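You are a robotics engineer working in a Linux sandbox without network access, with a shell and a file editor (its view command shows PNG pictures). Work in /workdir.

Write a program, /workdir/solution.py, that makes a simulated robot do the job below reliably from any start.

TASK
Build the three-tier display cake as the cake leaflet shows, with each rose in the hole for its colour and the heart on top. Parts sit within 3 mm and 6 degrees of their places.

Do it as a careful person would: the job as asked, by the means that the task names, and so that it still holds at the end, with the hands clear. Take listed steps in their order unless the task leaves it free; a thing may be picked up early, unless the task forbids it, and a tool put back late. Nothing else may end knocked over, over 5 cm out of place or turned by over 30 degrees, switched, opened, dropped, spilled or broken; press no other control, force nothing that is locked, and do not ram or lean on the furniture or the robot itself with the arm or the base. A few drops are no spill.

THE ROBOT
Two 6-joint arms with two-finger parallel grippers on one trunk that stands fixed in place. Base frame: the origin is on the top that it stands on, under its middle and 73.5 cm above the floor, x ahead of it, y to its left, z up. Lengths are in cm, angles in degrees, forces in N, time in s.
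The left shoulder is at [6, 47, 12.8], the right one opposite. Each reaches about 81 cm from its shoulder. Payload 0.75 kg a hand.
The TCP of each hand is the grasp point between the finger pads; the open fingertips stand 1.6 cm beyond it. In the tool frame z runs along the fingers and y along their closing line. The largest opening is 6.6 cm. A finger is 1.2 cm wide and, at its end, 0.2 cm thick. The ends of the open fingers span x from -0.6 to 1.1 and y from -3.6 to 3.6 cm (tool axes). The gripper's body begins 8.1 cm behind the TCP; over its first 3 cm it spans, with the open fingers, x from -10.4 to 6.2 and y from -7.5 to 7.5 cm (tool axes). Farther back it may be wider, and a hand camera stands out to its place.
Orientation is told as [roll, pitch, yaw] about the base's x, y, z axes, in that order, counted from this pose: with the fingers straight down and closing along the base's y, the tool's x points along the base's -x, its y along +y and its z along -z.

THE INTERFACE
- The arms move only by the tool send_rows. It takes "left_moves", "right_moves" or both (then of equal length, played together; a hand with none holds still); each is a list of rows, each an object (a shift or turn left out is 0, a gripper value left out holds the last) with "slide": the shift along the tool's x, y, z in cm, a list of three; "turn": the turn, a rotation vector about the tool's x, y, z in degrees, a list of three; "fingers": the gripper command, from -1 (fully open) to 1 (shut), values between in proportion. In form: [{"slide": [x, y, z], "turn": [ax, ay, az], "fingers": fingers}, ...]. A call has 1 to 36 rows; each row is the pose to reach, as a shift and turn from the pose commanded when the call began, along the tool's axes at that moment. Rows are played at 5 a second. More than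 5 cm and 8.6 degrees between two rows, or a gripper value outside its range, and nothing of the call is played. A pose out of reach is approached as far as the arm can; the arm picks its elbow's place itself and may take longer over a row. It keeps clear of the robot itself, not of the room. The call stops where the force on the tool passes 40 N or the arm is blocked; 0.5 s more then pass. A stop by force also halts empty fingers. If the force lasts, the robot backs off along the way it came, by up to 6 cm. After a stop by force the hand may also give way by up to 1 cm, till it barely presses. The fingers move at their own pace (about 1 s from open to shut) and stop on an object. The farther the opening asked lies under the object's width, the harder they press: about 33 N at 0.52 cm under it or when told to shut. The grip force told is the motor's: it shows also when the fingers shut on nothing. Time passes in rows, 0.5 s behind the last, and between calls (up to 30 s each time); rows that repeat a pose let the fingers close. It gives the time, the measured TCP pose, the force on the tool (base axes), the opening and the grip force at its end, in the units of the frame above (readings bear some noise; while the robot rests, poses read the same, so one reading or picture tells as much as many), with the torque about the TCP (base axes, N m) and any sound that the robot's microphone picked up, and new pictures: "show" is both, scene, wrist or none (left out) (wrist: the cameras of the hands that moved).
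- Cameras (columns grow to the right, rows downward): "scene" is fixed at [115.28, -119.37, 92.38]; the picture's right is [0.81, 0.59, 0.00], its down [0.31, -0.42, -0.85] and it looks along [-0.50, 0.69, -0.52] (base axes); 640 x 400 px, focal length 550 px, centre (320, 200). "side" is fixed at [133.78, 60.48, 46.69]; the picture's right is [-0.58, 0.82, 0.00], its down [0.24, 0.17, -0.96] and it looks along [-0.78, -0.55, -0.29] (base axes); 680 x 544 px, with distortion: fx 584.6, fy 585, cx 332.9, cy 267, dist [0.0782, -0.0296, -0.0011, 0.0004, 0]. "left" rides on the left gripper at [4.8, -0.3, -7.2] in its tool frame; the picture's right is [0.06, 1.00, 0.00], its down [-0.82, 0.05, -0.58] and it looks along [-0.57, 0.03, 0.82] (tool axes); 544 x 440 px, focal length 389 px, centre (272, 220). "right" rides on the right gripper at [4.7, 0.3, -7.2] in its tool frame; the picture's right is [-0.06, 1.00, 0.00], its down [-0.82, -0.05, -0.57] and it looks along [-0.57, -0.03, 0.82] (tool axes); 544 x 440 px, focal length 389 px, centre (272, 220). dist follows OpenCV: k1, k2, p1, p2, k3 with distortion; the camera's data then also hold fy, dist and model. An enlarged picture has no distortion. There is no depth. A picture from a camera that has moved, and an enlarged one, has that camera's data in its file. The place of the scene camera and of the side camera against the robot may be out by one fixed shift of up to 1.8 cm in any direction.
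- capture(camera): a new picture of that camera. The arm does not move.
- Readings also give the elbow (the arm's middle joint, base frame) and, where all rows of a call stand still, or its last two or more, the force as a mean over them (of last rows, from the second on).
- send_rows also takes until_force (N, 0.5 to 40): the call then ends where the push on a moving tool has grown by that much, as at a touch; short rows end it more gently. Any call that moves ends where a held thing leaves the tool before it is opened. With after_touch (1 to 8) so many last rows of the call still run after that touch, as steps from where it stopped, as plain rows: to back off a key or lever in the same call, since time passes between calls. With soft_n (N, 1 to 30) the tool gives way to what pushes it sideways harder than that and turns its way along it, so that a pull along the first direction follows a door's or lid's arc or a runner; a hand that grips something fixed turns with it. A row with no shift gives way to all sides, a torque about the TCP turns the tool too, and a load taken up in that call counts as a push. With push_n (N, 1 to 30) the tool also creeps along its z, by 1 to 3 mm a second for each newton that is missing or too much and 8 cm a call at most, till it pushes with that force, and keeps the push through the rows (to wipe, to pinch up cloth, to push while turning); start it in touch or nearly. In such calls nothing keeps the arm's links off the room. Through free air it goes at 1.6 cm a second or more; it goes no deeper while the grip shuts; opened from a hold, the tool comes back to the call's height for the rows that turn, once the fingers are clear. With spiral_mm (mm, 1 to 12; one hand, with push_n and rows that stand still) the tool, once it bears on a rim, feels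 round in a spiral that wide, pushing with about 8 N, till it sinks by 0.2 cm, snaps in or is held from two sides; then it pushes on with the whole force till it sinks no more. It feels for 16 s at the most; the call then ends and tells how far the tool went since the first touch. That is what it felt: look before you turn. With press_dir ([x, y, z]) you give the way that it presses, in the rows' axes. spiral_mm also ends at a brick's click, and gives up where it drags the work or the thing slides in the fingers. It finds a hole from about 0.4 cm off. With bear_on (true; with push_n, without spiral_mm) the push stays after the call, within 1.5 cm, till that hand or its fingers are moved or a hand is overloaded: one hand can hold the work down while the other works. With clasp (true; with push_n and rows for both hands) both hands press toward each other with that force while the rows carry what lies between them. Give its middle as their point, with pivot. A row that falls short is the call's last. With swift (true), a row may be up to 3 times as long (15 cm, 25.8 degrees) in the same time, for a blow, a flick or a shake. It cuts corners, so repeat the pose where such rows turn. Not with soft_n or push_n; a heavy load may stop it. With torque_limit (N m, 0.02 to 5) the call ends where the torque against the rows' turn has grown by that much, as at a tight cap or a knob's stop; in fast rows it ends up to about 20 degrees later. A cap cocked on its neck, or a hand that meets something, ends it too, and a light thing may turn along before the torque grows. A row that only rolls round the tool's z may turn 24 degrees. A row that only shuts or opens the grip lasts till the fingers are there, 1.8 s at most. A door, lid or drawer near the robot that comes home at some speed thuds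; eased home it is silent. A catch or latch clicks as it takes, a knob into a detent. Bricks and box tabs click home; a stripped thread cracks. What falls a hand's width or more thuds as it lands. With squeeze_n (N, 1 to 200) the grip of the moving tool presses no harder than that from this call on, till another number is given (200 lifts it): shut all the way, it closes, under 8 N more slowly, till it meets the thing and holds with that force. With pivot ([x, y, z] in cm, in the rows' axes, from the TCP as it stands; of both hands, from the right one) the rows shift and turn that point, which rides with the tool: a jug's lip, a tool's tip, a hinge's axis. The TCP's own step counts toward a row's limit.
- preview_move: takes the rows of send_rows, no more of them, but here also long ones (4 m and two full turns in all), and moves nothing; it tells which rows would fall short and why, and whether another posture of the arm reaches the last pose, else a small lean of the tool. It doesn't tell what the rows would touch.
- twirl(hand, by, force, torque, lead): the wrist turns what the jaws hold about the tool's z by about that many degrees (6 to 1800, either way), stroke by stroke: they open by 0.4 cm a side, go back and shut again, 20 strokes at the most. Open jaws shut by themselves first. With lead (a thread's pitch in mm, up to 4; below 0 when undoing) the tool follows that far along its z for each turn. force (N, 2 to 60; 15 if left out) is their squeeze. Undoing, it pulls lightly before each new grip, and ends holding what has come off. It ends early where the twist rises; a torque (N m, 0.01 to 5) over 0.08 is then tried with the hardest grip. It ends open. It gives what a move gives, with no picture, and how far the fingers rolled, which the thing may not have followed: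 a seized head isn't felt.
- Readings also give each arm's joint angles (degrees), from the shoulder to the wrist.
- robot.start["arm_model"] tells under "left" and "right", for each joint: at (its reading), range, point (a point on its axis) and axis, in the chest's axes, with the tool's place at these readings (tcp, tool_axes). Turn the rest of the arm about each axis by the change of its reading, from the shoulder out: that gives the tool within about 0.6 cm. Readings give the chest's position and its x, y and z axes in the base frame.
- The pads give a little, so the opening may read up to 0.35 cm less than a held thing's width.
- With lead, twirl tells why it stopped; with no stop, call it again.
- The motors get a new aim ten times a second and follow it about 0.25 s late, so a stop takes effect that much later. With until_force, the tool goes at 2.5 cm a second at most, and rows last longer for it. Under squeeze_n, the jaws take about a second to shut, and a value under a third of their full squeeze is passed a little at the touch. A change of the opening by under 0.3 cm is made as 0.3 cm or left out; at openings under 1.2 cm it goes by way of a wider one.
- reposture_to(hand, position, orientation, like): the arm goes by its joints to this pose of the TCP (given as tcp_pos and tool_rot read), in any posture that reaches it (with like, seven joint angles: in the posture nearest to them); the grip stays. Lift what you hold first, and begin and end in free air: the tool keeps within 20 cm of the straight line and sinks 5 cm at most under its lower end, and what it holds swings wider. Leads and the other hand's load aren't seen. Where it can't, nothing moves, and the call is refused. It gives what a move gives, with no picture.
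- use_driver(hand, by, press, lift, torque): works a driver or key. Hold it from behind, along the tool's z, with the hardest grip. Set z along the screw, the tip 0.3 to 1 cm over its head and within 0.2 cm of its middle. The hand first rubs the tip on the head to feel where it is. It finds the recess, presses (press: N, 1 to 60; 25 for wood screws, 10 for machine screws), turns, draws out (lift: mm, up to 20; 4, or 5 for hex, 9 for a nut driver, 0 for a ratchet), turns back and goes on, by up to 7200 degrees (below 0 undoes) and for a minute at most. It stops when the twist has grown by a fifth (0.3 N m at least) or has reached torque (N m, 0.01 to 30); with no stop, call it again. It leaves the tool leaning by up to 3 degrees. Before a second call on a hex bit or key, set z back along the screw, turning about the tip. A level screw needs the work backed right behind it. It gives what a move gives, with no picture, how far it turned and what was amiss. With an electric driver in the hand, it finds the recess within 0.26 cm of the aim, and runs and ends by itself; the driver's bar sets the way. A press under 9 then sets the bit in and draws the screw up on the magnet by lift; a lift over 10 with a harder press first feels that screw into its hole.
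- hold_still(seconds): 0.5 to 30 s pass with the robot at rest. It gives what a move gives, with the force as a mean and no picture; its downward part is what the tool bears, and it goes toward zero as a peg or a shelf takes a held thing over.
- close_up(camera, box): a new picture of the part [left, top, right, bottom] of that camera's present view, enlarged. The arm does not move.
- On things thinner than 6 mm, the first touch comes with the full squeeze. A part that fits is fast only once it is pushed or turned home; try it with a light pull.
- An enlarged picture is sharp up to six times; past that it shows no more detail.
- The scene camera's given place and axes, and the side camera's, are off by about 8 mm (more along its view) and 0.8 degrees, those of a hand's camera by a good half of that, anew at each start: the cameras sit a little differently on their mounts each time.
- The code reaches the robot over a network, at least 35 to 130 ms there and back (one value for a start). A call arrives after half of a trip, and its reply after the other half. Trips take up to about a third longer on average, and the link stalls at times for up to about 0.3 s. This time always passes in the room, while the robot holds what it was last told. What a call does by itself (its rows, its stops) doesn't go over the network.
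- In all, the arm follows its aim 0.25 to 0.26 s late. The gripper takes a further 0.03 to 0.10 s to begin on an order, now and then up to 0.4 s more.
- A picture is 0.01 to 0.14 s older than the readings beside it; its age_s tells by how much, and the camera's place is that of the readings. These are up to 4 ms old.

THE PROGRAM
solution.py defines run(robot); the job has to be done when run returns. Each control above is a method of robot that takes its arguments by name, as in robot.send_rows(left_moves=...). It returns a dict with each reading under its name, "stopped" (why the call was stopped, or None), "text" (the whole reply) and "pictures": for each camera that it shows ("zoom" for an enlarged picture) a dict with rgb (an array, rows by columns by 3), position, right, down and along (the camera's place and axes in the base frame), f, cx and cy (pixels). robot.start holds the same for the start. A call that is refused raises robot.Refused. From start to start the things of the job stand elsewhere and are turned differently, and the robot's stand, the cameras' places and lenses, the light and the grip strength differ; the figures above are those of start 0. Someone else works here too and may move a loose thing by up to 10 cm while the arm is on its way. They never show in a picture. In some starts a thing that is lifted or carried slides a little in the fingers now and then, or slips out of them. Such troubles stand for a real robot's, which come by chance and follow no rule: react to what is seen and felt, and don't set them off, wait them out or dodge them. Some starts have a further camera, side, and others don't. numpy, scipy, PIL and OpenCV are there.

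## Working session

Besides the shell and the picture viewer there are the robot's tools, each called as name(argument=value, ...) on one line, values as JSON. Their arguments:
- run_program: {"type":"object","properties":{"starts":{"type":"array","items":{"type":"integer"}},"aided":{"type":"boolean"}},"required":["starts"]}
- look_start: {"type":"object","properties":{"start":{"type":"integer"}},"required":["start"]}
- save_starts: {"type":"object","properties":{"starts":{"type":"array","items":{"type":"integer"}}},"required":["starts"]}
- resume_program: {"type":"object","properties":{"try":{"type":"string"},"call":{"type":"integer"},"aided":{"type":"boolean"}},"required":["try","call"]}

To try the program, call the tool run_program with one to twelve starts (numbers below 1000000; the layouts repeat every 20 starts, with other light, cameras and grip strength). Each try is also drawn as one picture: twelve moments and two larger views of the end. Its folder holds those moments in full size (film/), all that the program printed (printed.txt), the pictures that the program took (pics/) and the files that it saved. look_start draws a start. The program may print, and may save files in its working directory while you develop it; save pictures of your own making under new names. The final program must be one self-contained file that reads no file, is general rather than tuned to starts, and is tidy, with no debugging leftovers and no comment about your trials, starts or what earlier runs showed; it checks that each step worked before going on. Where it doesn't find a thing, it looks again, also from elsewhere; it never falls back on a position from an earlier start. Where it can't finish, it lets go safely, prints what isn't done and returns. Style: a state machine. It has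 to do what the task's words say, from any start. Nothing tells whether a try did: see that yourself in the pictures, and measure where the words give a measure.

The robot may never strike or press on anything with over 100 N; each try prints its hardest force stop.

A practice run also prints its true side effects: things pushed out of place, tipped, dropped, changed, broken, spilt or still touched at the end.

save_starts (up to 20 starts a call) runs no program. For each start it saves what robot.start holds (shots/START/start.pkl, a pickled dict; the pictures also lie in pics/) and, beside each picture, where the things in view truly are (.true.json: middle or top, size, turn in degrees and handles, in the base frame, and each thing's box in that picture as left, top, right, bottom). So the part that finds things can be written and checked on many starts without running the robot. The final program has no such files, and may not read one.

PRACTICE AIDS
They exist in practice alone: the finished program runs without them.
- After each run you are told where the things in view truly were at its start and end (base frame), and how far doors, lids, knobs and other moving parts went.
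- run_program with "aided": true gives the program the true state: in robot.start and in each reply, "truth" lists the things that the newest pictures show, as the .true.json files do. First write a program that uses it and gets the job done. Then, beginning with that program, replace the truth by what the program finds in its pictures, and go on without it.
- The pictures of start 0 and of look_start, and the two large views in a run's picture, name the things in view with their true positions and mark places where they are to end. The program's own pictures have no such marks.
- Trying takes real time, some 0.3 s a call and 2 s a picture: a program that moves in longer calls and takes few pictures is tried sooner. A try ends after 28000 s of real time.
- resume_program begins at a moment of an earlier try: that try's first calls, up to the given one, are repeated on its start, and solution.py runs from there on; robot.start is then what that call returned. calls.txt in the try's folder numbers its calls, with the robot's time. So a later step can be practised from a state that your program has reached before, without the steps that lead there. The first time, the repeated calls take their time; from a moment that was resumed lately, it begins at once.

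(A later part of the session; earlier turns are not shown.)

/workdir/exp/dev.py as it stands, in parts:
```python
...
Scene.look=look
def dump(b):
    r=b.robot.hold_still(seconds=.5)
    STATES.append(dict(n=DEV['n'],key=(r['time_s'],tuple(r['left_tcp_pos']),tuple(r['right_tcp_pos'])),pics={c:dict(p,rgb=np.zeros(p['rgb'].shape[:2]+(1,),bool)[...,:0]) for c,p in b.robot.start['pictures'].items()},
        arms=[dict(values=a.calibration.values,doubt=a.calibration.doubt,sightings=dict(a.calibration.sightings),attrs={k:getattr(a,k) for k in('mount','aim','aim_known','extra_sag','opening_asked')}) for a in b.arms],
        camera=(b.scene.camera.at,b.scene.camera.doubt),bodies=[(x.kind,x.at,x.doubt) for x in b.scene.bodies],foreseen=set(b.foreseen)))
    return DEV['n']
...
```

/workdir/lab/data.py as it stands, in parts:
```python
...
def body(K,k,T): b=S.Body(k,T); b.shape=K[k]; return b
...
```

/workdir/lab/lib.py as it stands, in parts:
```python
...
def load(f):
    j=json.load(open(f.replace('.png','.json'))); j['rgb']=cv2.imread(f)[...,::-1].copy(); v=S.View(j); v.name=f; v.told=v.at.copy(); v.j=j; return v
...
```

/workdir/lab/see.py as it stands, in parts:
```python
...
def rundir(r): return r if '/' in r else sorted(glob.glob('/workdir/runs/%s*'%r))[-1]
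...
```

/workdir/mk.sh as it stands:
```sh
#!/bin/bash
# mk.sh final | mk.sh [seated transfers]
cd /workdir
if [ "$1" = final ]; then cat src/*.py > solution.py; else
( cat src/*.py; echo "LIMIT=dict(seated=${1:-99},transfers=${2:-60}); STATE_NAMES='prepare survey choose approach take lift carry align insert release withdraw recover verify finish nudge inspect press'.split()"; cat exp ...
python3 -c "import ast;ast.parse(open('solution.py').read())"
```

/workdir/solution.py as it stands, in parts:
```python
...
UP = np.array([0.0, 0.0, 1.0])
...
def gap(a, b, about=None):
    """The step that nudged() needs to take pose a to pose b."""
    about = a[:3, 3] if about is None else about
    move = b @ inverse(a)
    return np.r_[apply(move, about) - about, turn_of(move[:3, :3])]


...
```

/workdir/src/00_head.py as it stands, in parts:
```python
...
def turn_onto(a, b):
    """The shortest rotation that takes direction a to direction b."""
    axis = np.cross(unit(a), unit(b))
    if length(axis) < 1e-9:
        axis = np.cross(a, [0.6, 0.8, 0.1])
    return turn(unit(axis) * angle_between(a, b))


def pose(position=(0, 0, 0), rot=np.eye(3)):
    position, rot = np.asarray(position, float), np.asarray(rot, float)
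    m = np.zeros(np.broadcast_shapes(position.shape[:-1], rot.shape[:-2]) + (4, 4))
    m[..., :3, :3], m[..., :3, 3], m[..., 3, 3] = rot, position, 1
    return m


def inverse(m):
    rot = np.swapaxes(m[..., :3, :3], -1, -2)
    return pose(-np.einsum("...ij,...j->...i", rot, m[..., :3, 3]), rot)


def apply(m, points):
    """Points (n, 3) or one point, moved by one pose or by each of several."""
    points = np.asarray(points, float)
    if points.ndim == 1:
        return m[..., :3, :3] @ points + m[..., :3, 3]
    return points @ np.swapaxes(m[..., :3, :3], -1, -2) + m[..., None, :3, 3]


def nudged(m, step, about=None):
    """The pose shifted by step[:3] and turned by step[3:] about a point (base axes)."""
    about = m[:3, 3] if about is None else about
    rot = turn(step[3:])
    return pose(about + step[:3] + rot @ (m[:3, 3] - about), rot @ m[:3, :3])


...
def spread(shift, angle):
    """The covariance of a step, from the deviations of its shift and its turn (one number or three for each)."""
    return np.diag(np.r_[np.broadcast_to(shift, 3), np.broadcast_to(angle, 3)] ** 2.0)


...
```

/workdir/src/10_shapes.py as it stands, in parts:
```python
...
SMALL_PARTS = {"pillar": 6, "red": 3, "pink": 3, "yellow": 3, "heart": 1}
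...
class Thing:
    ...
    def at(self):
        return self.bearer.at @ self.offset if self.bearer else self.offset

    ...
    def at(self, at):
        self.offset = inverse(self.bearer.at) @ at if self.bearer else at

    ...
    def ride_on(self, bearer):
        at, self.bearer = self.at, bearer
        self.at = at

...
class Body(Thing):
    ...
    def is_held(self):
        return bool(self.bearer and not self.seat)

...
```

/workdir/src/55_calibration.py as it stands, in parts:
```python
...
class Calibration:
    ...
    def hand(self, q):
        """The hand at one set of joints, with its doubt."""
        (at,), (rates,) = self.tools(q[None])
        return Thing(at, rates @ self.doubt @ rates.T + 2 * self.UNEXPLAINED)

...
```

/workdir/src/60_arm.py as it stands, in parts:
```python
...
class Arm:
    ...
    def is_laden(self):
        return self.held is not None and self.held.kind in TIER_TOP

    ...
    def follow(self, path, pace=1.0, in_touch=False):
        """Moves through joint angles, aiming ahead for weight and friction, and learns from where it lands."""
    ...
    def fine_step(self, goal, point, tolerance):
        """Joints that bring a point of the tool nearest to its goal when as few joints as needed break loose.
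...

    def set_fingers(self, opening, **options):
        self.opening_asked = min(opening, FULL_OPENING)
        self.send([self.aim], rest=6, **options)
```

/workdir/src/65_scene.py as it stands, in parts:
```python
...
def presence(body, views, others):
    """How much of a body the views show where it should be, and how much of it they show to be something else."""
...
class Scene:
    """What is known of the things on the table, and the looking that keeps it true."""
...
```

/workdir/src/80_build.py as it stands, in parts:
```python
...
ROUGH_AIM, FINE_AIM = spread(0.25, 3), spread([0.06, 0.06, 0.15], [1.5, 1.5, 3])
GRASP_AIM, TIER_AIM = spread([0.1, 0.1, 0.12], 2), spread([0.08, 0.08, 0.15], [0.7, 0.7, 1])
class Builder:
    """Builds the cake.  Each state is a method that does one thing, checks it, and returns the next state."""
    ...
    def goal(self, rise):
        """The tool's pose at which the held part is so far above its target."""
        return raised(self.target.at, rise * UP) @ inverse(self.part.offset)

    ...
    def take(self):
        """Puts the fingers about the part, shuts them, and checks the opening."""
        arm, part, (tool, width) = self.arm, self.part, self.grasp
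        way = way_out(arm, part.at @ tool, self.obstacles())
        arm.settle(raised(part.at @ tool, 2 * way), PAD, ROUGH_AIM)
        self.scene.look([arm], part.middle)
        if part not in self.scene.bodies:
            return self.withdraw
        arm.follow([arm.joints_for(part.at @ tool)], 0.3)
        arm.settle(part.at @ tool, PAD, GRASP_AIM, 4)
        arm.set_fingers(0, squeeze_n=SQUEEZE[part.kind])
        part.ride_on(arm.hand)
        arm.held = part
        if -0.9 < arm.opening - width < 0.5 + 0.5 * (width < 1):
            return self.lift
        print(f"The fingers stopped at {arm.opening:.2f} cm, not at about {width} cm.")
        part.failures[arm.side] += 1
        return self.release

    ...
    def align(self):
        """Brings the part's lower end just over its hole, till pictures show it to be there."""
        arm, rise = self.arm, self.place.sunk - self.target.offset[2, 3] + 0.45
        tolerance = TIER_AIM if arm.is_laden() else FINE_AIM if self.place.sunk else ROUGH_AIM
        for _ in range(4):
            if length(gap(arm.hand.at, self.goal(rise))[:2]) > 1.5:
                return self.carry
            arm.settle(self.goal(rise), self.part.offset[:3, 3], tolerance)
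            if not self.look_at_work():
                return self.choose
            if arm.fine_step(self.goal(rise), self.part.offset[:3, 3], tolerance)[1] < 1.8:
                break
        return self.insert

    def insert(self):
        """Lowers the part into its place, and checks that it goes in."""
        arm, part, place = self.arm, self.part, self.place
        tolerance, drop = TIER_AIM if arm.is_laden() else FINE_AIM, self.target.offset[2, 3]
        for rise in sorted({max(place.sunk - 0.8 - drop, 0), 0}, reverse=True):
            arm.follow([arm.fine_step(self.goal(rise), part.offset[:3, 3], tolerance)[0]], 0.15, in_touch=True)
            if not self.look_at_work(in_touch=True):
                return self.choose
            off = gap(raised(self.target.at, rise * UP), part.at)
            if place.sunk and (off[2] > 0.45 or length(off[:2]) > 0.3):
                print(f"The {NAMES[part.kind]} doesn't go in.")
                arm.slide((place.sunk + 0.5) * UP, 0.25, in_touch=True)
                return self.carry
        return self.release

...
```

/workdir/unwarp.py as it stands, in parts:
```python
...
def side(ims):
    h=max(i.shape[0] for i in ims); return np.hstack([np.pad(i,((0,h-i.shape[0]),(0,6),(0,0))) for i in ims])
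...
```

```bash
cd /workdir && python3 - <<'E'
f='src/80_build.py'; s=open(f).read()
s=s.replace('''        part.ride_on(arm.hand)
        arm.held = part
''','''        part.ride_on(arm.hand)
        part.offset = nudged(inverse(tool), gap(inverse(tool), part.offset, PAD) * [1, 0, 1, 0, 1, 0], PAD)  # the pads set it square
        arm.held = part
''')
s=s.replace("self.target.offset[2, 3] + 0.45","self.target.offset[2, 3] + 0.35")
s=s.replace('''        tolerance, drop = TIER_AIM if arm.is_laden() else FINE_AIM, self.target.offset[2, 3]
        for rise in sorted({max(place.sunk - 0.8 - drop, 0), 0}, reverse=True):
            arm.follow([arm.fine_step(self.goal(rise), part.offset[:3, 3], tolerance)[0]], 0.15, in_touch=True)
''','''        for rise in sorted({max(place.sunk - 0.8 - self.target.offset[2, 3], 0), 0}, reverse=True):
            arm.press(self.goal(rise), part.offset[:3, 3], TIER_AIM if arm.is_laden() else FINE_AIM)
''')
open(f,'w').write(s)
f='src/60_arm.py'; s=open(f).read()
s=s.replace('''    def set_fingers(''','''    def press(self, goal, point, tolerance):
        """Like settle, where the tool may touch something: it only insists on the height, and not for long."""
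        sag = self.extra_sag.copy()
        for _ in range(3):
            self.follow([self.fine_step(goal, point, tolerance)[0]], 0.15)
            if (apply(self.hand.at, point) - apply(goal, point))[2] < 0.25:
                break
        self.extra_sag = sag

    def set_fingers(''')
open(f,'w').write(s)
f='exp/dev.py'; s=open(f).read()
s=s.replace('''def dump(b):''','''if LIMIT.get('trust'):
    _amiss=Scene.is_amiss; _loosen=Scene.loosen; _release=Builder.release
    Scene.is_amiss=lambda s,body,*a: body is DEV['b'].part and DEV['state'] in('approach','take') and not body.bearer and _amiss(s,body,*a) and presence(body,a[0],s.bodies)[0]<.1
    def loosen(s,body,slack=1.):
        _loosen(s,body,slack)
        if body.is_held() and body.kind in SMALL_PARTS or DEV['state']=='withdraw' and body is DEV['b'].part and DEV['b'].place.sunk and body.kind in SMALL_PARTS: body.doubt=spread(.003,.03)
    Scene.loosen=loosen
    def release(b):
        r=_release(b)
        if b.target and b.place.sunk and b.part.kind in SMALL_PARTS: b.part.at=pose(b.place.middle,turn_onto(b.part.axis,UP)@b.part.at[:3,:3])
        return r
    release.__name__='release'; Builder.release=release
def dump(b):''')
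open(f,'w').write(s)
f='mk.sh'; s=open(f).read()
s=s.replace("transfers=${2:-60})","transfers=${2:-60},trust=${3:-0})")
open(f,'w').write(s)
E
./mk.sh 10 14 1
```

```text
(no output)
```

run_program(starts=[8,9,1], aided=true)

```text
start 8: the program ran to its end; ended at 641 s after 465 calls; force stops 0; side effects: none; picture: runs/015_start8/film.png
truly, at the start (base frame, cm): bottom tier middle [47.4, -5.1, 4.1], turned 32.0 degrees; pillar middle [60.1, -40.1, 4.5], turned 121.0 degrees; pillar middle [63.2, -22.3, 4.5], turned -167.0 degrees; pillar middle [40.4, -22.8, 4.0], turned -73.0 degrees; pillar middle [31.6, -24.1, 4.5], turned 18.0 degrees; pillar middle [53.1, -22.8, 4.5], turned 117.0 degrees; red rose middle [49.7, -41.1, 1.8], turned 10.0 degrees; red rose middle [42.9, -40.2, 3.0], turned -164.0 degrees; middle tier middle [38.5, 17.5, 4.9], turned 90.0 degrees; red rose middle [45.1, 27.8, 3.0], turned 145.0 degrees; pink rose middle [57.5, -25.5, 3.0], turned 164.0 degrees; pink rose middle [30.1, -28.7, 1.8], turned 164.0 degrees; pillar middle [36.3, -39.6, 4.5], turned -63.0 degrees; pink rose middle [53.4, 34.0, 3.0], turned 109.0 degrees; yellow rose middle [60.3, -31.8, 3.0], turned -96.0 degrees; yellow rose middle [64.8, -13.3, 1.8], turned -86.0 degrees
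truly, at the end (base frame, cm): bottom tier middle [47.4, -5.1, 4.1], turned 32.0 degrees; pillar middle [60.1, -40.1, 4.5], turned 121.0 degrees; pillar middle [45.3, -9.2, 8.5], turned -148.0 degrees; pillar middle [52.0, -5.0, 8.5], turned -68.0 degrees; pillar middle [31.6, -24.1, 4.5], turned 18.0 degrees; pillar middle [44.9, -1.3, 8.5], turned 148.0 degrees; red rose middle [43.9, -11.8, 7.2], turned 70.0 degrees; red rose middle [55.0, -4.8, 7.2], turned 15.0 degrees; middle tier middle [47.4, -5.2, 14.7], turned 153.0 degrees; red rose middle [43.3, 1.3, 7.2], turned 156.0 degrees; pink rose middle [39.8, -5.4, 7.2], turned -145.0 degrees; pink rose middle [51.4, -11.6, 7.2], turned 159.0 degrees; pillar middle [36.3, -39.6, 4.5], turned -63.0 degrees; pink rose middle [50.9, 1.6, 7.2], turned 132.0 degrees; yellow rose middle [60.3, -31.8, 3.0], turned -96.0 degrees; yellow rose middle [64.8, -13.3, 1.8], turned -86.0 degrees
seated 10 visits {'survey': 2, 'approach': 12, 'recover': 0} calls 465 cpu 104 MB 393

start 9: the program ran to its end; ended at 303 s after 211 calls; force stops 0; side effects: dc rose1 is still touched; picture: runs/015_start9/film.png
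truly, at the start (base frame, cm): bottom tier middle [42.5, 2.5, 4.1], turned 90.0 degrees; pillar middle [32.2, -22.9, 4.5], turned -6.0 degrees; pillar middle [40.4, -19.7, 4.0], turned -101.0 degrees; pillar middle [32.7, -16.2, 4.5], turned -172.0 degrees; pillar middle [42.0, -35.3, 4.5], turned -88.0 degrees; pillar middle [31.9, -10.8, 4.5], turned -136.0 degrees; red rose middle [63.0, -11.1, 3.0], turned 20.0 degrees; red rose middle [59.8, -35.3, 3.0], turned 8.0 degrees; middle tier middle [40.7, 23.4, 4.9], turned 47.0 degrees; red rose middle [57.1, 19.6, 3.0], turned -136.0 degrees; pink rose middle [33.9, -35.1, 3.0], turned -137.0 degrees; pink rose middle [47.6, -35.4, 3.0], turned -130.0 degrees; pillar middle [51.1, -22.4, 4.5], turned -4.0 degrees; pink rose middle [61.3, 7.3, 3.0], turned 16.0 degrees; yellow rose middle [56.9, 10.3, 3.0], turned -95.0 degrees; yellow rose middle [62.2, -25.3, 3.0], turned 140.0 degrees
truly, at the end (base frame, cm): bottom tier middle [42.5, 2.5, 4.1], turned 90.0 degrees; pillar middle [32.2, -22.9, 4.5], turned -6.0 degrees; pillar middle [40.4, -19.7, 4.0], turned -101.0 degrees; pillar middle [44.8, -1.5, 8.5], turned 121.0 degrees; pillar middle [42.0, -35.3, 4.5], turned -88.0 degrees; pillar middle [44.8, 6.5, 8.5], turned 135.0 degrees; red rose middle [63.0, -11.1, 3.0], turned 20.0 degrees; red rose middle [56.0, -35.1, 22.5], turned 136.0 degrees; middle tier middle [40.7, 23.4, 4.9], turned 47.0 degrees; red rose middle [57.1, 19.6, 3.0], turned -136.0 degrees; pink rose middle [33.9, -35.1, 3.0], turned -137.0 degrees; pink rose middle [47.6, -35.4, 3.0], turned -130.0 degrees; pillar middle [38.0, 2.5, 8.5], turned 38.0 degrees; pink rose middle [61.3, 7.3, 3.0], turned 16.0 degrees; yellow rose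 middle [56.9, 10.3, 3.0], turned -95.0 degrees; yellow rose middle [57.9, -18.6, 2.9], turned -67.0 degrees
seated 3 visits {'survey': 1, 'approach': 4, 'recover': 1} calls 211 cpu 53 MB 373

start 1: the program ran to its end; ended at 941 s after 680 calls; force stops 0; side effects: none; picture: runs/015_start1/film.png
truly, at the start (base frame, cm): bottom tier middle [42.5, -2.5, 4.1], turned 90.0 degrees; pillar middle [52.9, -17.3, 4.5], turned 60.0 degrees; pillar middle [62.7, -16.3, 4.5], turned 25.0 degrees; pillar middle [28.5, -26.5, 1.4], turned 91.0 degrees; pillar middle [30.3, -31.1, 3.3], turned -85.0 degrees; pillar middle [41.2, -20.2, 4.5], turned 64.0 degrees; red rose middle [62.3, -50.4, 1.1], turned -16.0 degrees; red rose middle [55.9, -10.5, 3.0], turned -107.0 degrees; middle tier middle [38.5, 17.5, 4.9], turned 90.0 degrees; red rose middle [49.3, 11.6, 3.0], turned -99.0 degrees; pink rose middle [63.8, -21.3, 3.0], turned 47.0 degrees; pink rose middle [63.6, -7.0, 3.0], turned 115.0 degrees; pillar middle [60.5, -36.3, 4.5], turned 42.0 degrees; pink rose middle [57.4, 28.8, 3.0], turned -10.0 degrees; yellow rose middle [56.6, 5.1, 3.0], turned 12.0 degrees; yellow rose middle [64.5, -11.5, 1.8], turned -172.0 degrees
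truly, at the end (base frame, cm): bottom tier middle [41.2, -2.3, 4.1], turned 88.0 degrees; pillar middle [43.6, 1.6, 8.5], turned 75.0 degrees; pillar middle [36.6, -2.2, 8.5], turned 80.0 degrees; pillar middle [26.6, -26.2, 1.4], turned 97.0 degrees; pillar middle [28.2, -30.8, 3.3], turned -81.0 degrees; pillar middle [43.4, -6.4, 8.5], turned 81.0 degrees; red rose middle [49.6, -34.5, 2.3], turned -152.0 degrees; red rose middle [45.2, 4.1, 7.2], turned -109.0 degrees; middle tier middle [41.3, -2.3, 14.7], turned -32.0 degrees; red rose middle [44.9, -9.0, 7.2], turned -32.0 degrees; pink rose middle [48.8, -2.6, 7.2], turned -161.0 degrees; pink rose middle [37.3, -8.8, 7.2], turned 146.0 degrees; pillar middle [42.8, 0.2, 17.6], turned 61.0 degrees; pink rose middle [37.6, 4.4, 7.2], turned -46.0 degrees; yellow rose middle [55.6, 4.8, 3.0], turned 11.0 degrees; yellow rose middle [64.5, -11.5, 1.8], turned -172.0 degrees
seated 10 visits {'survey': 4, 'approach': 14, 'recover': 0} calls 680 cpu 153 MB 411
```

```bash
cd /workdir; tail -22 runs/015_start9/trace.txt | cut -c1-330; echo ------; grep -v "^   look" runs/015_start1/trace.txt | grep -v "\] \(take\|lift\|align\|insert\|release\|withdraw\|choose\|carry\)" | cut -c1-200
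```

```text
[191 t276 cpu50] align
[191 t276 cpu50] carry
   look [193, 194] r fit 0.61 hand 0.12/0.3 | part a 0.52 d[-0.03 -0.02  0.02] 0 | to target [ 0.91  2.25 12.23] tilt 3.7
[194 t280 cpu50] align
[194 t280 cpu50] carry
   STOP 195 time_s: 286.6 | left_tcp_pos: [32.34, 55.79, 28.13] | left_tool_rot: [0.2, 0.9, 5.8] | left_ft_force: [1.0, 0.3, 1.1] | left_moment: [-0.01, 0.03, -0.02] | left_gripper_width: 6.61 | left_gripper_force: 0.1 | left_joint angles: [-18.1, -14.2, 0.0, 95.1, -0.4, 100.0, -12.5] | left_elbow: [4.5, 46.5, 43.32] | right_tcp
In state carry: the right arm was stopped: stopped in row 22 (right hand): the arm was blocked; the commanded pose is now the measured one
[195 t286 cpu50] recover
   look [197, 198] r fit 0.53 hand 0.04/0.2 | part a 0.60 d[ 0.11  0.14 -0.03] 0 | to target [ 7.69 20.25 25.02] tilt 12.8
[198 t287 cpu51] choose
[198 t287 cpu51] carry
   look [200, 201] r fit 0.51 hand 0.07/0.2 | part a 0.62 d[-0.03 -0.03 -0.01] 0 | to target [ 8.22 18.51 24.43] tilt 13.3
[201 t290 cpu51] align
[201 t290 cpu51] carry
   look [204, 205] r fit 0.54 hand 0.02/0.2 | part a 0.68 d[0.05 0.02 0.02] 0 | to target [ 7.72 18.02 23.56] tilt 12.2
[205 t293 cpu52] align
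[205 t293 cpu52] carry
   look [208, 209] r fit 0.47 hand 0.06/0.2 | part a 0.27 d[-0.03 -0.04  0.02] 0 | to target [ 7.58 18.03 24.08] tilt 12.6
[209 t297 cpu52] align
[209 t297 cpu52] carry
[209 t297 cpu52] finish
Not in place: 1 x middle tier, 1 x top tier, 3 x pillar, 3 x red rose, 3 x pink rose, 3 x yellow rose, 1 x heart
------
[0 t0 cpu0] prepare
[17 t22 cpu2] survey
Not found: pillar, red rose
The right arm takes a pillar to the cake.
[47 t84 cpu38] approach pillar [ 55.87 -16.05   4.54] axis [-0.01 -0.    1.  ] tool z [ 0.33  0.69 -0.64] y [-0.9   0.43 -0.01] -> [47.77  2.74  5.22]
The pillar sits in its place.
The right arm takes a pillar to the cake.
[79 t130 cpu43] approach pillar [ 44.17 -18.94   4.51] axis [-0.   -0.01  1.  ] tool z [ 0.45  0.63 -0.64] y [-0.81  0.59  0.  ] -> [47.77 -5.19  5.23]
The pillar sits in its place.
The right arm takes a pillar to the cake.
[113 t169 cpu48] approach pillar [ 65.66 -15.     4.42] axis [ 0.   -0.01  1.  ] tool z [ 0.73 -0.22 -0.64] y [0.29 0.96 0.01] -> [40.87 -1.21  5.21]
The pillar sits in its place.
The right arm takes a red rose to the cake.
[148 t212 cpu61] approach red [58.89 -9.19  3.05] axis [0.01 0.01 1.  ] tool z [ 0.32  0.59 -0.74] y [-0.88  0.47  0.  ] -> [49.28  5.37  5.36]
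The red rose sits in its place.
The left arm takes a red rose to the cake.
[187 t266 cpu68] approach red [52.28 12.87  3.01] axis [0.02 0.03 1.  ] tool z [-0.44 -0.55 -0.71] y [ 0.78 -0.62  0.  ] -> [49.27 -7.77  5.35]
The red rose sits in its place.
The right arm takes a pink rose to the cake.
[224 t316 cpu73] approach pink [ 66.76 -20.03   3.01] axis [-0.01  0.    1.  ] tool z [ 0.57 -0.52 -0.64] y [0.68 0.74 0.  ] -> [53.05 -1.22  5.35]
The pink rose doesn't go in.
The pink rose sits in its place.
The left arm takes a pink rose to the cake.
[276 t384 cpu80] approach pink [60.36 30.31  2.93] axis [0.05 0.04 1.  ] tool z [ 0.73  0.04 -0.68] y [-0.09  1.   -0.04] -> [41.67  5.39  5.34]
The pink rose sits in its place.
The right arm takes a pink rose to the cake.
[305 t422 cpu85] approach pink [66.57 -5.68  2.97] axis [-0.    0.01  1.  ] tool z [ 0.61  0.46 -0.65] y [-0.61  0.79 -0.01] -> [41.74 -7.82  5.33]
The pink rose sits in its place.
[385 t515 cpu92] survey
Not found: nothing
The right arm takes a red rose to the cake.
[415 t565 cpu103] approach red [ 65.36 -49.2    1.12] axis [-0.05  0.99  0.15] tool z [-0.07 -0.66 -0.75] y [-0.92  0.33 -0.21] -> [37.87 -1.26  5.32]
The right arm takes a red rose to the cake.
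[466 t642 cpu107] approach red [61.98 -0.93  2.52] axis [ 0.06 -1.    0.  ] tool z [ 0.07  0.74 -0.67] y [0.98 0.06 0.17] -> [36.71 -0.76  5.32]
The red rose doesn't go in.
The right arm takes a red rose to the cake.
[545 t733 cpu115] approach red [ 51.46 -34.74   3.17] axis [-0.  0.  1.] tool z [-0.55  0.22 -0.81] y [-0.37 -0.93  0.  ] -> [36.72 -0.77  5.33]
The fingers stopped at 0.00 cm, not at about 2.6 cm.
The red rose does not sit in its place.
The right arm takes a red rose to the cake.
[561 t760 cpu117] approach red [ 51.57 -34.71   3.18] axis [-0.01 -0.    1.  ] tool z [-0.38 -0.44 -0.81] y [ 0.75 -0.66  0.01] -> [36.7  -0.75  5.33]
The red rose is not where it was.
[565 t770 cpu118] survey
Not found: red rose
[571 t777 cpu119] survey
Not found: nothing
The left arm takes a middle tier to the cake.
[602 t824 cpu134] approach middle [40.85 19.04  4.77] axis [ 0. -0.  1.] tool z [ 0.67  0.36 -0.65] y [-0.47  0.88  0.  ] -> [44.26 -1.03 11.01]
The middle tier sits in its place.
The right arm takes a pillar to the cake.
[638 t878 cpu148] approach pillar [ 61.81 -35.41   4.41] axis [-0.13 -0.06  0.99] tool z [ 0.73  0.44 -0.53] y [-0.52  0.85 -0.01] -> [45.86  1.43 14.27]
The pillar sits in its place.
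```

View /workdir/runs/015_start8/film.png

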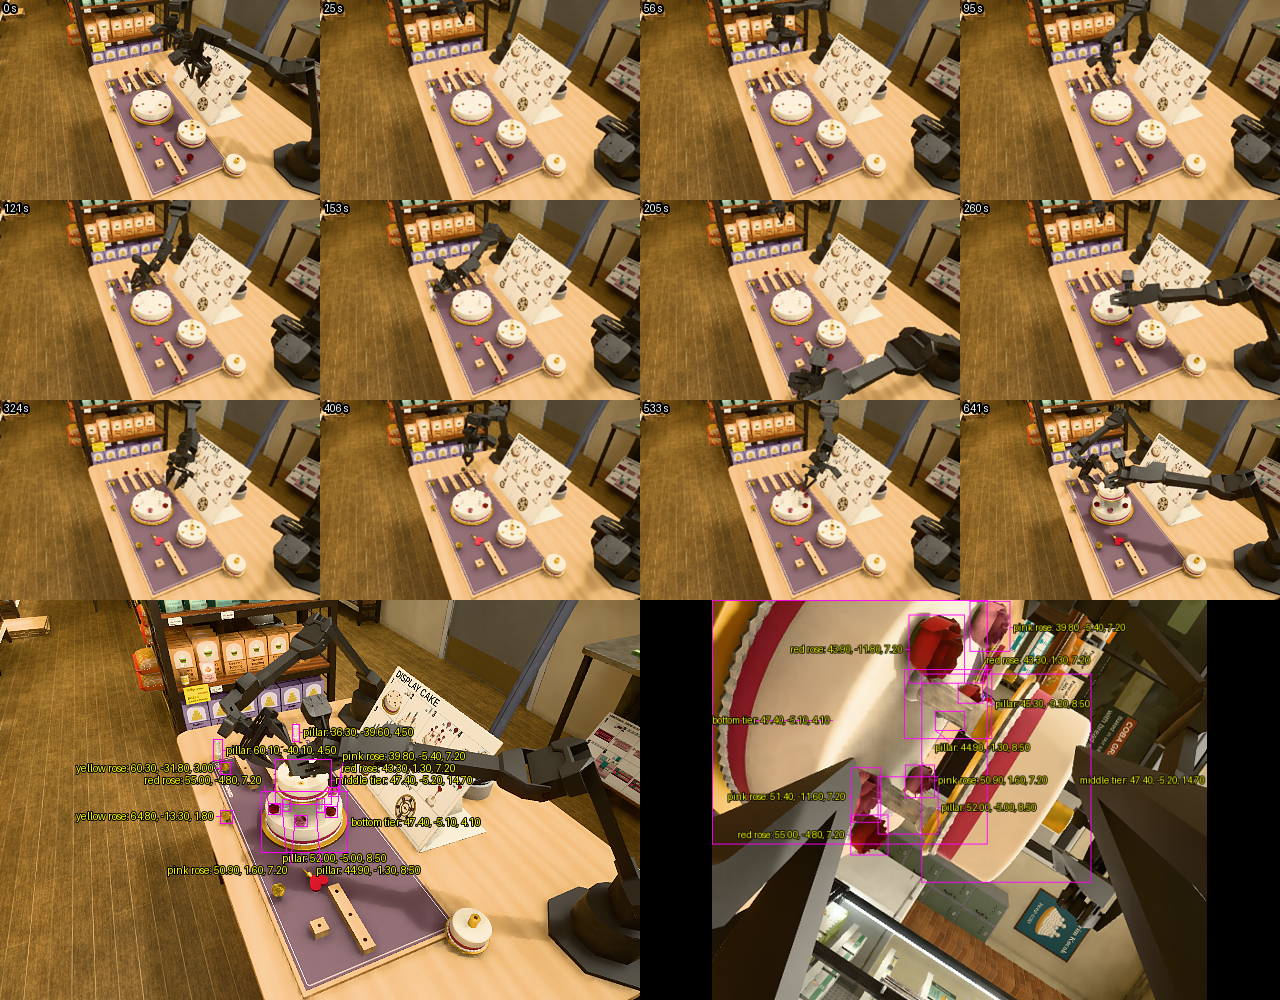

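```bash
cd /workdir && cat > lab/calls.py <<'E'
# usage: calls.py run n0 n1  : commanded vs measured
from lib import *
from see import rundir
run=rundir(sys.argv[1]); L=pickle.load(open(run+'/log.pkl','rb')); n0,n1=int(sys.argv[2]),int(sys.argv[3])
for d in L:
    if n0<=d['n']<=n1 and 'time_s' in d and d['call'] not in('capture','close_up'):
        a=d['args']; side=a.get('hand') or ('left' if 'left_moves' in a else 'right' if 'right_moves' in a else None)
        if not side: continue
        q=np.delete(d[side+'_joint angles'],2)
        print(d['n'],'t%.0f'%d['time_s'],d['call'][:4],side[0],'rows',len(a.get(side+'_moves',[])),'tcp',np.array(d[side+'_tcp_pos']),'q',q.round(1),'aim',d['aim'].round(1) if 'aim' in d else '','F',np.round(d[side+'_ft_force']),'w',d[side+'_gripper_width'],d['stopped'] or '',[k for k in d if k not in L[1] and k not in('truth',)] or '')
E
python3 lab/calls.py 015_start9 176 200; grep -n "\[17[0-9] \|\[18[0-9] " runs/015_start9/trace.txt | cut -c1-200; sed -n '/^\[305/,/^\[385.*survey/p' runs/015_start1/trace.txt | cut -c1-200
```

```text
176 t254 send r rows 7 tcp [ 59.55 -35.25   4.68] q [ 23.6  63.4  27.2 -33.7 106.1 112.6] aim  F [-3. -1. -0.] w 2.41  ['left_mean force', 'right_mean force', "right joints allow a turn about the tool's z of"]
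177 t256 send r rows 9 tcp [ 58.29 -35.93   5.51] q [ 23.6  68.4  17.5 -36.8 115.9 104.4] aim  F [-0.  0.  1.] w 2.38  ["right joints allow a turn about the tool's z of"]
178 t258 send r rows 6 tcp [ 59.57 -35.5    8.06] q [ 23.6  68.5  11.  -37.2 115.7 104.4] aim  F [ 0. -1. -2.] w 2.38  ["right joints allow a turn about the tool's z of"]
179 t259 send r rows 3 tcp [ 59.63 -35.33   8.4 ] q [ 23.6  67.9  11.1 -36.5 115.4 104.5] aim  F [ 0.  0. -1.] w 2.38  ["right joints allow a turn about the tool's z of"]
182 t265 send r rows 22 tcp [ 56.06 -14.05  34.42] q [ 37.7  45.6   2.  -13.1  94.3  42.3] aim  F [1. 2. 0.] w 2.38  ["right joints allow a turn about the tool's z of"]
183 t269 send r rows 18 tcp [47.56  9.65 14.83] q [51.8 66.9  1.3  7.3 73.1 -8.2] aim  F [-1. -0.  1.] w 2.38  ["right joints allow a turn about the tool's z of"]
186 t273 send r rows 11 tcp [47.48 10.14 17.17] q [ 51.8  64.8   2.2   8.5  71.2 -10.1] aim  F [2. 2. 2.] w 2.38  ["right joints allow a turn about the tool's z of"]
189 t277 send r rows 11 tcp [47.1  10.52 19.67] q [ 51.9  63.1   2.2   9.7  70.1 -11.1] aim  F [2. 3. 3.] w 2.38  ["right joints allow a turn about the tool's z of"]
192 t280 send r rows 11 tcp [46.99 10.5  22.01] q [ 51.9  61.4   2.1  10.   69.4 -10.4] aim  F [2. 2. 2.] w 2.38  ["right joints allow a turn about the tool's z of"]
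195 t287 send r rows 22 tcp [ 55.84 -11.21  25.68] q [ 27.3  54.1   3.1  26.8  96.6 -50.2] aim  F [-2. -1. -3.] w 2.38 stopped in row 22 (right hand): the arm was blocked; the commanded pose is now the measured one ["right joints allow a turn about the tool's z of", 'stops so far', 'stopped in row 22 (right hand)']
196 t288 repo r rows 0 tcp [ 55.25 -11.05  30.96] q [ 27.3  49.8   2.9  28.1  93.8 -51.6] aim  F [2. 0. 3.] w 2.38  ['stops so far']
199 t290 send r rows 16 tcp [ 55.81 -12.69  30.39] q [ 25.3  50.3   2.7  29.2  95.8 -54.8] aim  F [2. 1. 2.] w 2.38  ['right hand out of reach, approached as far as the arm can', "right joints allow a turn about the tool's z of", 'stops so far']
89:[176 t253 cpu47] lift
91:[181 t259 cpu48] carry
93:[185 t269 cpu48] align
94:[185 t269 cpu48] carry
96:[188 t273 cpu49] align
97:[188 t273 cpu49] carry
[305 t422 cpu85] choose RESUME 305
The right arm takes a pink rose to the cake.
[305 t422 cpu85] approach pink [66.57 -5.68  2.97] axis [-0.    0.01  1.  ] tool z [ 0.61  0.46 -0.65] y [-0.61  0.79 -0.01] -> [41.74 -7.82  5.33]
   look [309, 310] r fit 0.55 hand 0.02/0.1 | part a 0.69 d[0.05 0.02 0.02] 1
[310 t432 cpu85] take
   look [313, 314] r fit 0.38 hand 0.01/0.0 | part a 0.55 d[0.   0.02 0.01] 1
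[320 t445 cpu86] lift
   look [324, 325] r fit 0.24 hand 0.00/0.0 | part a 0.34 d[0.   0.01 0.01] 0 | in hand [-0.09  0.    0.    0.   -0.29 -0.  ] w 2.40
[325 t449 cpu86] carry
   look [327, 328] r fit 0.33 hand 0.04/0.1 | part a 0.55 d[-0.01 -0.03 -0.01] 0 | to target [0.55 0.09 3.92] tilt 0.8
[328 t454 cpu87] align
   look [339, 340] r fit 0.37 hand 0.04/0.1 | part a 0.51 d[-0.   -0.02  0.01] 0 | to target [-0.14 -0.02  2.13] tilt 1.7
   look [351, 352] r fit 0.36 hand 0.06/0.1 | part a 0.50 d[-0.   -0.01 -0.02] 0 | to target [-0.06 -0.06  2.13] tilt 1.7
   look [363, 364] r fit 0.37 hand 0.05/0.1 | part a 0.47 d[-0. -0.  0.] 0 | to target [-0.09  0.04  2.18] tilt 1.3
   look [373, 374] r fit 0.36 hand 0.04/0.1 | part a 0.50 d[0.02 0.01 0.02] 0 | to target [ 0.04 -0.01  2.19] tilt 1.3
[374 t502 cpu90] insert
   look [376, 377] r fit 0.30 hand 0.06/0.1 | part a 0.40 d[-0.01  0.01 -0.04] 0 | to target [0.06 0.05 1.05] tilt 2.0
   look [379, 380] r fit 0.32 hand 0.01/0.3 | part a 0.37 d[0.01 0.03 0.04] 0 | to target [0.08 0.11 0.15] tilt 0.8
[380 t507 cpu92] release
[381 t510 cpu92] withdraw
   look [383, 384] r fit 0.34 hand 0.07/0.1 | part a 0.67 d[ 0.  0. -0.] 0 | to place [ 0.   -0.01 -0.  ] tilt 0.1
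The pink rose sits in its place.
[385 t515 cpu92] choose RESUME 385
[385 t515 cpu92] survey
```

```bash
cd /workdir && cat src/50_reach.py; python3 - <<'E'
import pickle
L=pickle.load(open('runs/015_start9/log.pkl','rb'))
for d in L:
    if d['n'] in(183,195,199): print({k:v for k,v in d.items() if k not in('args','truth','pictures') and not k.startswith('left')})
E
```

```text
# ---------------------------------------------------------------------------------------------- reach and clearance

SHOULDERS = {"left": np.array([6.0, 47.0, 12.8]), "right": np.array([6.0, -47.0, 12.8])}
UPPER_ARM, FOREARM, WRIST_TO_TCP, ELBOW_BEND = 30.594, 30.0, 20.0, 11.31
JOINT_LOW, JOINT_HIGH = np.array([-130, -90, 19, -170, 7, -170]), np.array([130, 68, 165, 170, 123, 170])
JOINT_RESERVE = np.array([5, 3, 9, 8, 6, 8])
FINGERS_DOWN = np.diag([-1.0, 1.0, -1.0])
CAMERA_IN_TOOL, CAMERA_LOOKS = np.array([4.75, 0, -7.2]), unit([-0.57, 0, 0.82])
FULL_OPENING = 6.6


def links(shoulder, q):
    """The elbow, the wrist and the tool's pose for joint angles."""
    q = np.moveaxis(np.asarray(q, float), -1, 0)
    waist = spin(2, q[0])
    forearm = waist @ spin(1, q[1] + q[2])
    rot = forearm @ spin(2, q[3]) @ spin(1, q[4]) @ spin(2, q[5])
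    elbow = shoulder + UPPER_ARM * (waist @ spin(1, q[1] + ELBOW_BEND))[..., 2]
    wrist = elbow + FOREARM * forearm[..., 2]
    return elbow, wrist, pose(wrist + WRIST_TO_TCP * rot[..., 2], rot)


def joints_for(shoulder, tool):
    """The joint angles for tool poses; beyond its reach the arm comes out straight."""
    w = tool[..., :3, 3] - WRIST_TO_TCP * tool[..., :3, 2] - shoulder
    far = np.clip(length(w), 1, UPPER_ARM + FOREARM - 1e-6)
    bend = np.degrees(np.arccos((far ** 2 - UPPER_ARM ** 2 - FOREARM ** 2) / (2 * UPPER_ARM * FOREARM)))
    lean = np.degrees(np.arctan2(length(w[..., :2]), w[..., 2])
                      - np.arccos((far ** 2 + UPPER_ARM ** 2 - FOREARM ** 2) / (2 * UPPER_ARM * far)))
    m = np.swapaxes(spin(2, bearing(w)) @ spin(1, lean + bend), -1, -2) @ tool[..., :3, :3]
    return np.stack([bearing(w), lean - ELBOW_BEND, bend + ELBOW_BEND, bearing(m[..., 2]), angle_between(m[..., 2], UP),
                     bearing(m[..., 2, :] * [-1, 1, 1])], -1)


def spare_travel(q):
    """How far the joints are from their limits, in units of the reserve that a plan should keep."""
    return (np.minimum(q - JOINT_LOW, JOINT_HIGH - q) / JOINT_RESERVE).min(-1)


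def tool_rot(azimuth, tilt, roll=0.0):
    """The fingers lean from straight down toward an azimuth; with no roll the camera is under the hand."""
    return spin(2, azimuth) @ spin(1, -np.asarray(tilt)) @ FINGERS_DOWN @ spin(2, roll)


def finger_balls(opening):
    """Balls (x, y, z, radius in the tool's axes) that cover the two fingers."""
    balls = []
    for back in (0, 0.5, 1.1, 1.8, 2.7, 3.7, 4.8, 6.0):
        xs = np.linspace(0.05 - 0.36 * back, 0.95 + 0.2 * back, 3)
        ys = (0.05,) if back == 0 else (0.05 + 0.1 * back, 0.12 + 0.44 * back)
        balls += [(x, side * (opening / 2 + y), 1.55 - back, 0.05) for x in xs for y in ys for side in (1, -1)]
    return np.array(balls)


def palm_balls(opening):
    """Balls that cover the rest of the hand."""
    balls = [(x, side * (opening / 2 + y), z, 1.2) for x, z in ((1.9, -5.3), (-1.3, -5.6), (1.5, -7.4)) for y in (1.6, 3.0)
             for side in (1, -1)]
    balls += [(x, y, -9.7, 1.9) for x in (-0.7, 1.0) for y in np.linspace(-6, 6, 7)]
    balls += [(5.2, 0, -8.0, 1.3), (4.0, 0, -10.0, 1.2), (-5.0, 0, -13.0, 2.2)]
    balls += [(x, y, z, 1.4) for x, z in ((-9.3, -11.0), (-7.9, -10.0), (-6.6, -9.1), (-7.4, -12.5)) for y in (-1.1, 1.1)]
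    return np.array(balls + [(0, 0, z, 3.8) for z in (-13.5, -16.5, -20)])


@functools.cache
def body_balls(kind):
    """Balls that cover a part, in its own axes."""
    shape = SHAPES[kind]
    balls = []
    for x, y, z0, z1, r in shape.drums:
        if r < 1.5:
            inset = min(r, (z1 - z0) / 2)
            balls += [(x, y, z, r) for z in np.linspace(z0 + inset, z1 - inset, int((z1 - z0) / r) + 1)]
        else:
            balls += [(*(r * out[:2]), z, 0.1) for out in heading(np.arange(0, 360, 15)) for z in (z0, z1)]
    if shape.blocks:
        balls += [(*corner, 0.05) for corner in shape.edges[::3, 0]]
    return np.array(balls)


def moved_balls(at, balls):
    points = apply(at, balls[:, :3])
    return np.concatenate([points, np.broadcast_to(balls[:, 3:], points.shape[:-1] + (1,))], -1)


class Table:
    """The table top with the arms' bases on it, as something to keep clear of."""

    kind, middle, radius = "table", np.zeros(3), np.inf

    @staticmethod
    def distance(points, within=np.inf):
        out = np.hypot(points[..., 0] - SHOULDERS["left"][0], np.abs(points[..., 1]) - SHOULDERS["left"][1])
        return np.minimum(points[..., 2], np.maximum(out - 11, points[..., 2] - 18))


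def clearance(balls, bodies, enough=3.0):
    """For each set of balls the least gap to the bodies, up to `enough`."""
    points, radii = balls[..., :3], balls[..., 3]
    least = np.full(len(balls), float(enough))
    middles = (points.max(-2) + points.min(-2)) / 2
    spans = (length(points - middles[:, None]) + radii).max(-1)
    for body in bodies:
        near = (length(middles - body.middle) - spans - body.radius < least) & (least > -0.5)
        if near.any():
            gaps = body.distance(points[near], enough + radii[near]) - radii[near]
            least[near] = np.minimum(least[near], gaps.min(-1))
    return least


def finger_clearance(tools, opening, bodies, enough):
    """The fingers' gap at tool poses.  They may come closer to the table and the board, which a touch doesn't move."""
    balls = moved_balls(tools, finger_balls(opening))
    firm = [body for body in bodies if body.kind in ("table", "board")]
    return np.minimum(clearance(balls, firm, enough) + 0.15, clearance(balls, [b for b in bodies if b not in firm], enough))
{'stopped': None, 'time_s': 269.3, 'right_tcp_pos': [47.56, 9.65, 14.83], 'right_tool_rot': [2.1, -39.4, 59.5], 'right_ft_force': [-1.3, -0.1, 0.9], 'right_moment': [-0.02, 0.03, -0.01], 'right_gripper_width': 2.38, 'right_gripper_force': 7.6, 'right_joint angles': [51.8, 66.9, 0.0, 1.3, 7.3, 73.1, -8.2], 'right_elbow': [24.49, -23.47, 19.09], "right joints allow a turn about the tool's z of": [180.0, -160.0], 'chest position': [-0.01, 0.01, 12.8], 'chest axes': [[1.0, 0.0, 0.0], [0.0, 1.0, 0.0], [0.0, 0.0, 1.0]], 'call': 'send_rows', 'n': 183, 'cpu': 48.413337732}
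{'stopped': 'stopped in row 22 (right hand): the arm was blocked; the commanded pose is now the measured one', 'time_s': 286.6, 'right_tcp_pos': [55.84, -11.21, 25.68], 'right_tool_rot': [-7.3, -35.6, 89.2], 'right_ft_force': [-1.9, -0.9, -3.1], 'right_moment': [0.0, 0.04, 0.01], 'right_gripper_width': 2.38, 'right_gripper_force': 7.7, 'right_joint angles': [27.3, 54.1, 0.0, 3.1, 26.8, 96.6, -50.2], 'right_elbow': [30.7, -34.32, 25.51], "right joints allow a turn about the tool's z of": [220.0, -120.0], 'chest position': [-0.01, 0.01, 12.8], 'chest axes': [[1.0, 0.0, 0.0], [0.0, 1.0, 0.0], [0.0, 0.0, 1.0]], 'stops so far': 1, 'stopped in row 22 (right hand)': 'the arm was blocked; the commanded pose is now the measured one', 'call': 'send_rows', 'n': 195, 'cpu': 50.590992555}
{'stopped': None, 'time_s': 290.1, 'right_tcp_pos': [55.81, -12.69, 30.39], 'right_tool_rot': [-15.4, -38.6, 96.8], 'right_ft_force': [2.2, 1.4, 2.0], 'right_moment': [0.0, -0.06, -0.06], 'right_gripper_width': 2.38, 'right_gripper_force': 8.4, 'right_joint angles': [25.3, 50.3, 0.0, 2.7, 29.2, 95.8, -54.8], 'right_elbow': [30.31, -35.49, 27.38], 'right hand out of reach, approached as far as the arm can': 'row 3 (row 3: joint 3 at its end (1 is at the shoulder); short by 2.5 cm and 2.0 degrees)', "right joints allow a turn about the tool's z of": [230.0, -120.0], 'chest position': [-0.01, 0.01, 12.8], 'chest axes': [[1.0, 0.0, 0.0], [0.0, 1.0, 0.0], [0.0, 0.0, 1.0]], 'stops so far': 1, 'call': 'send_rows', 'n': 199, 'cpu': 51.226938207}
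```

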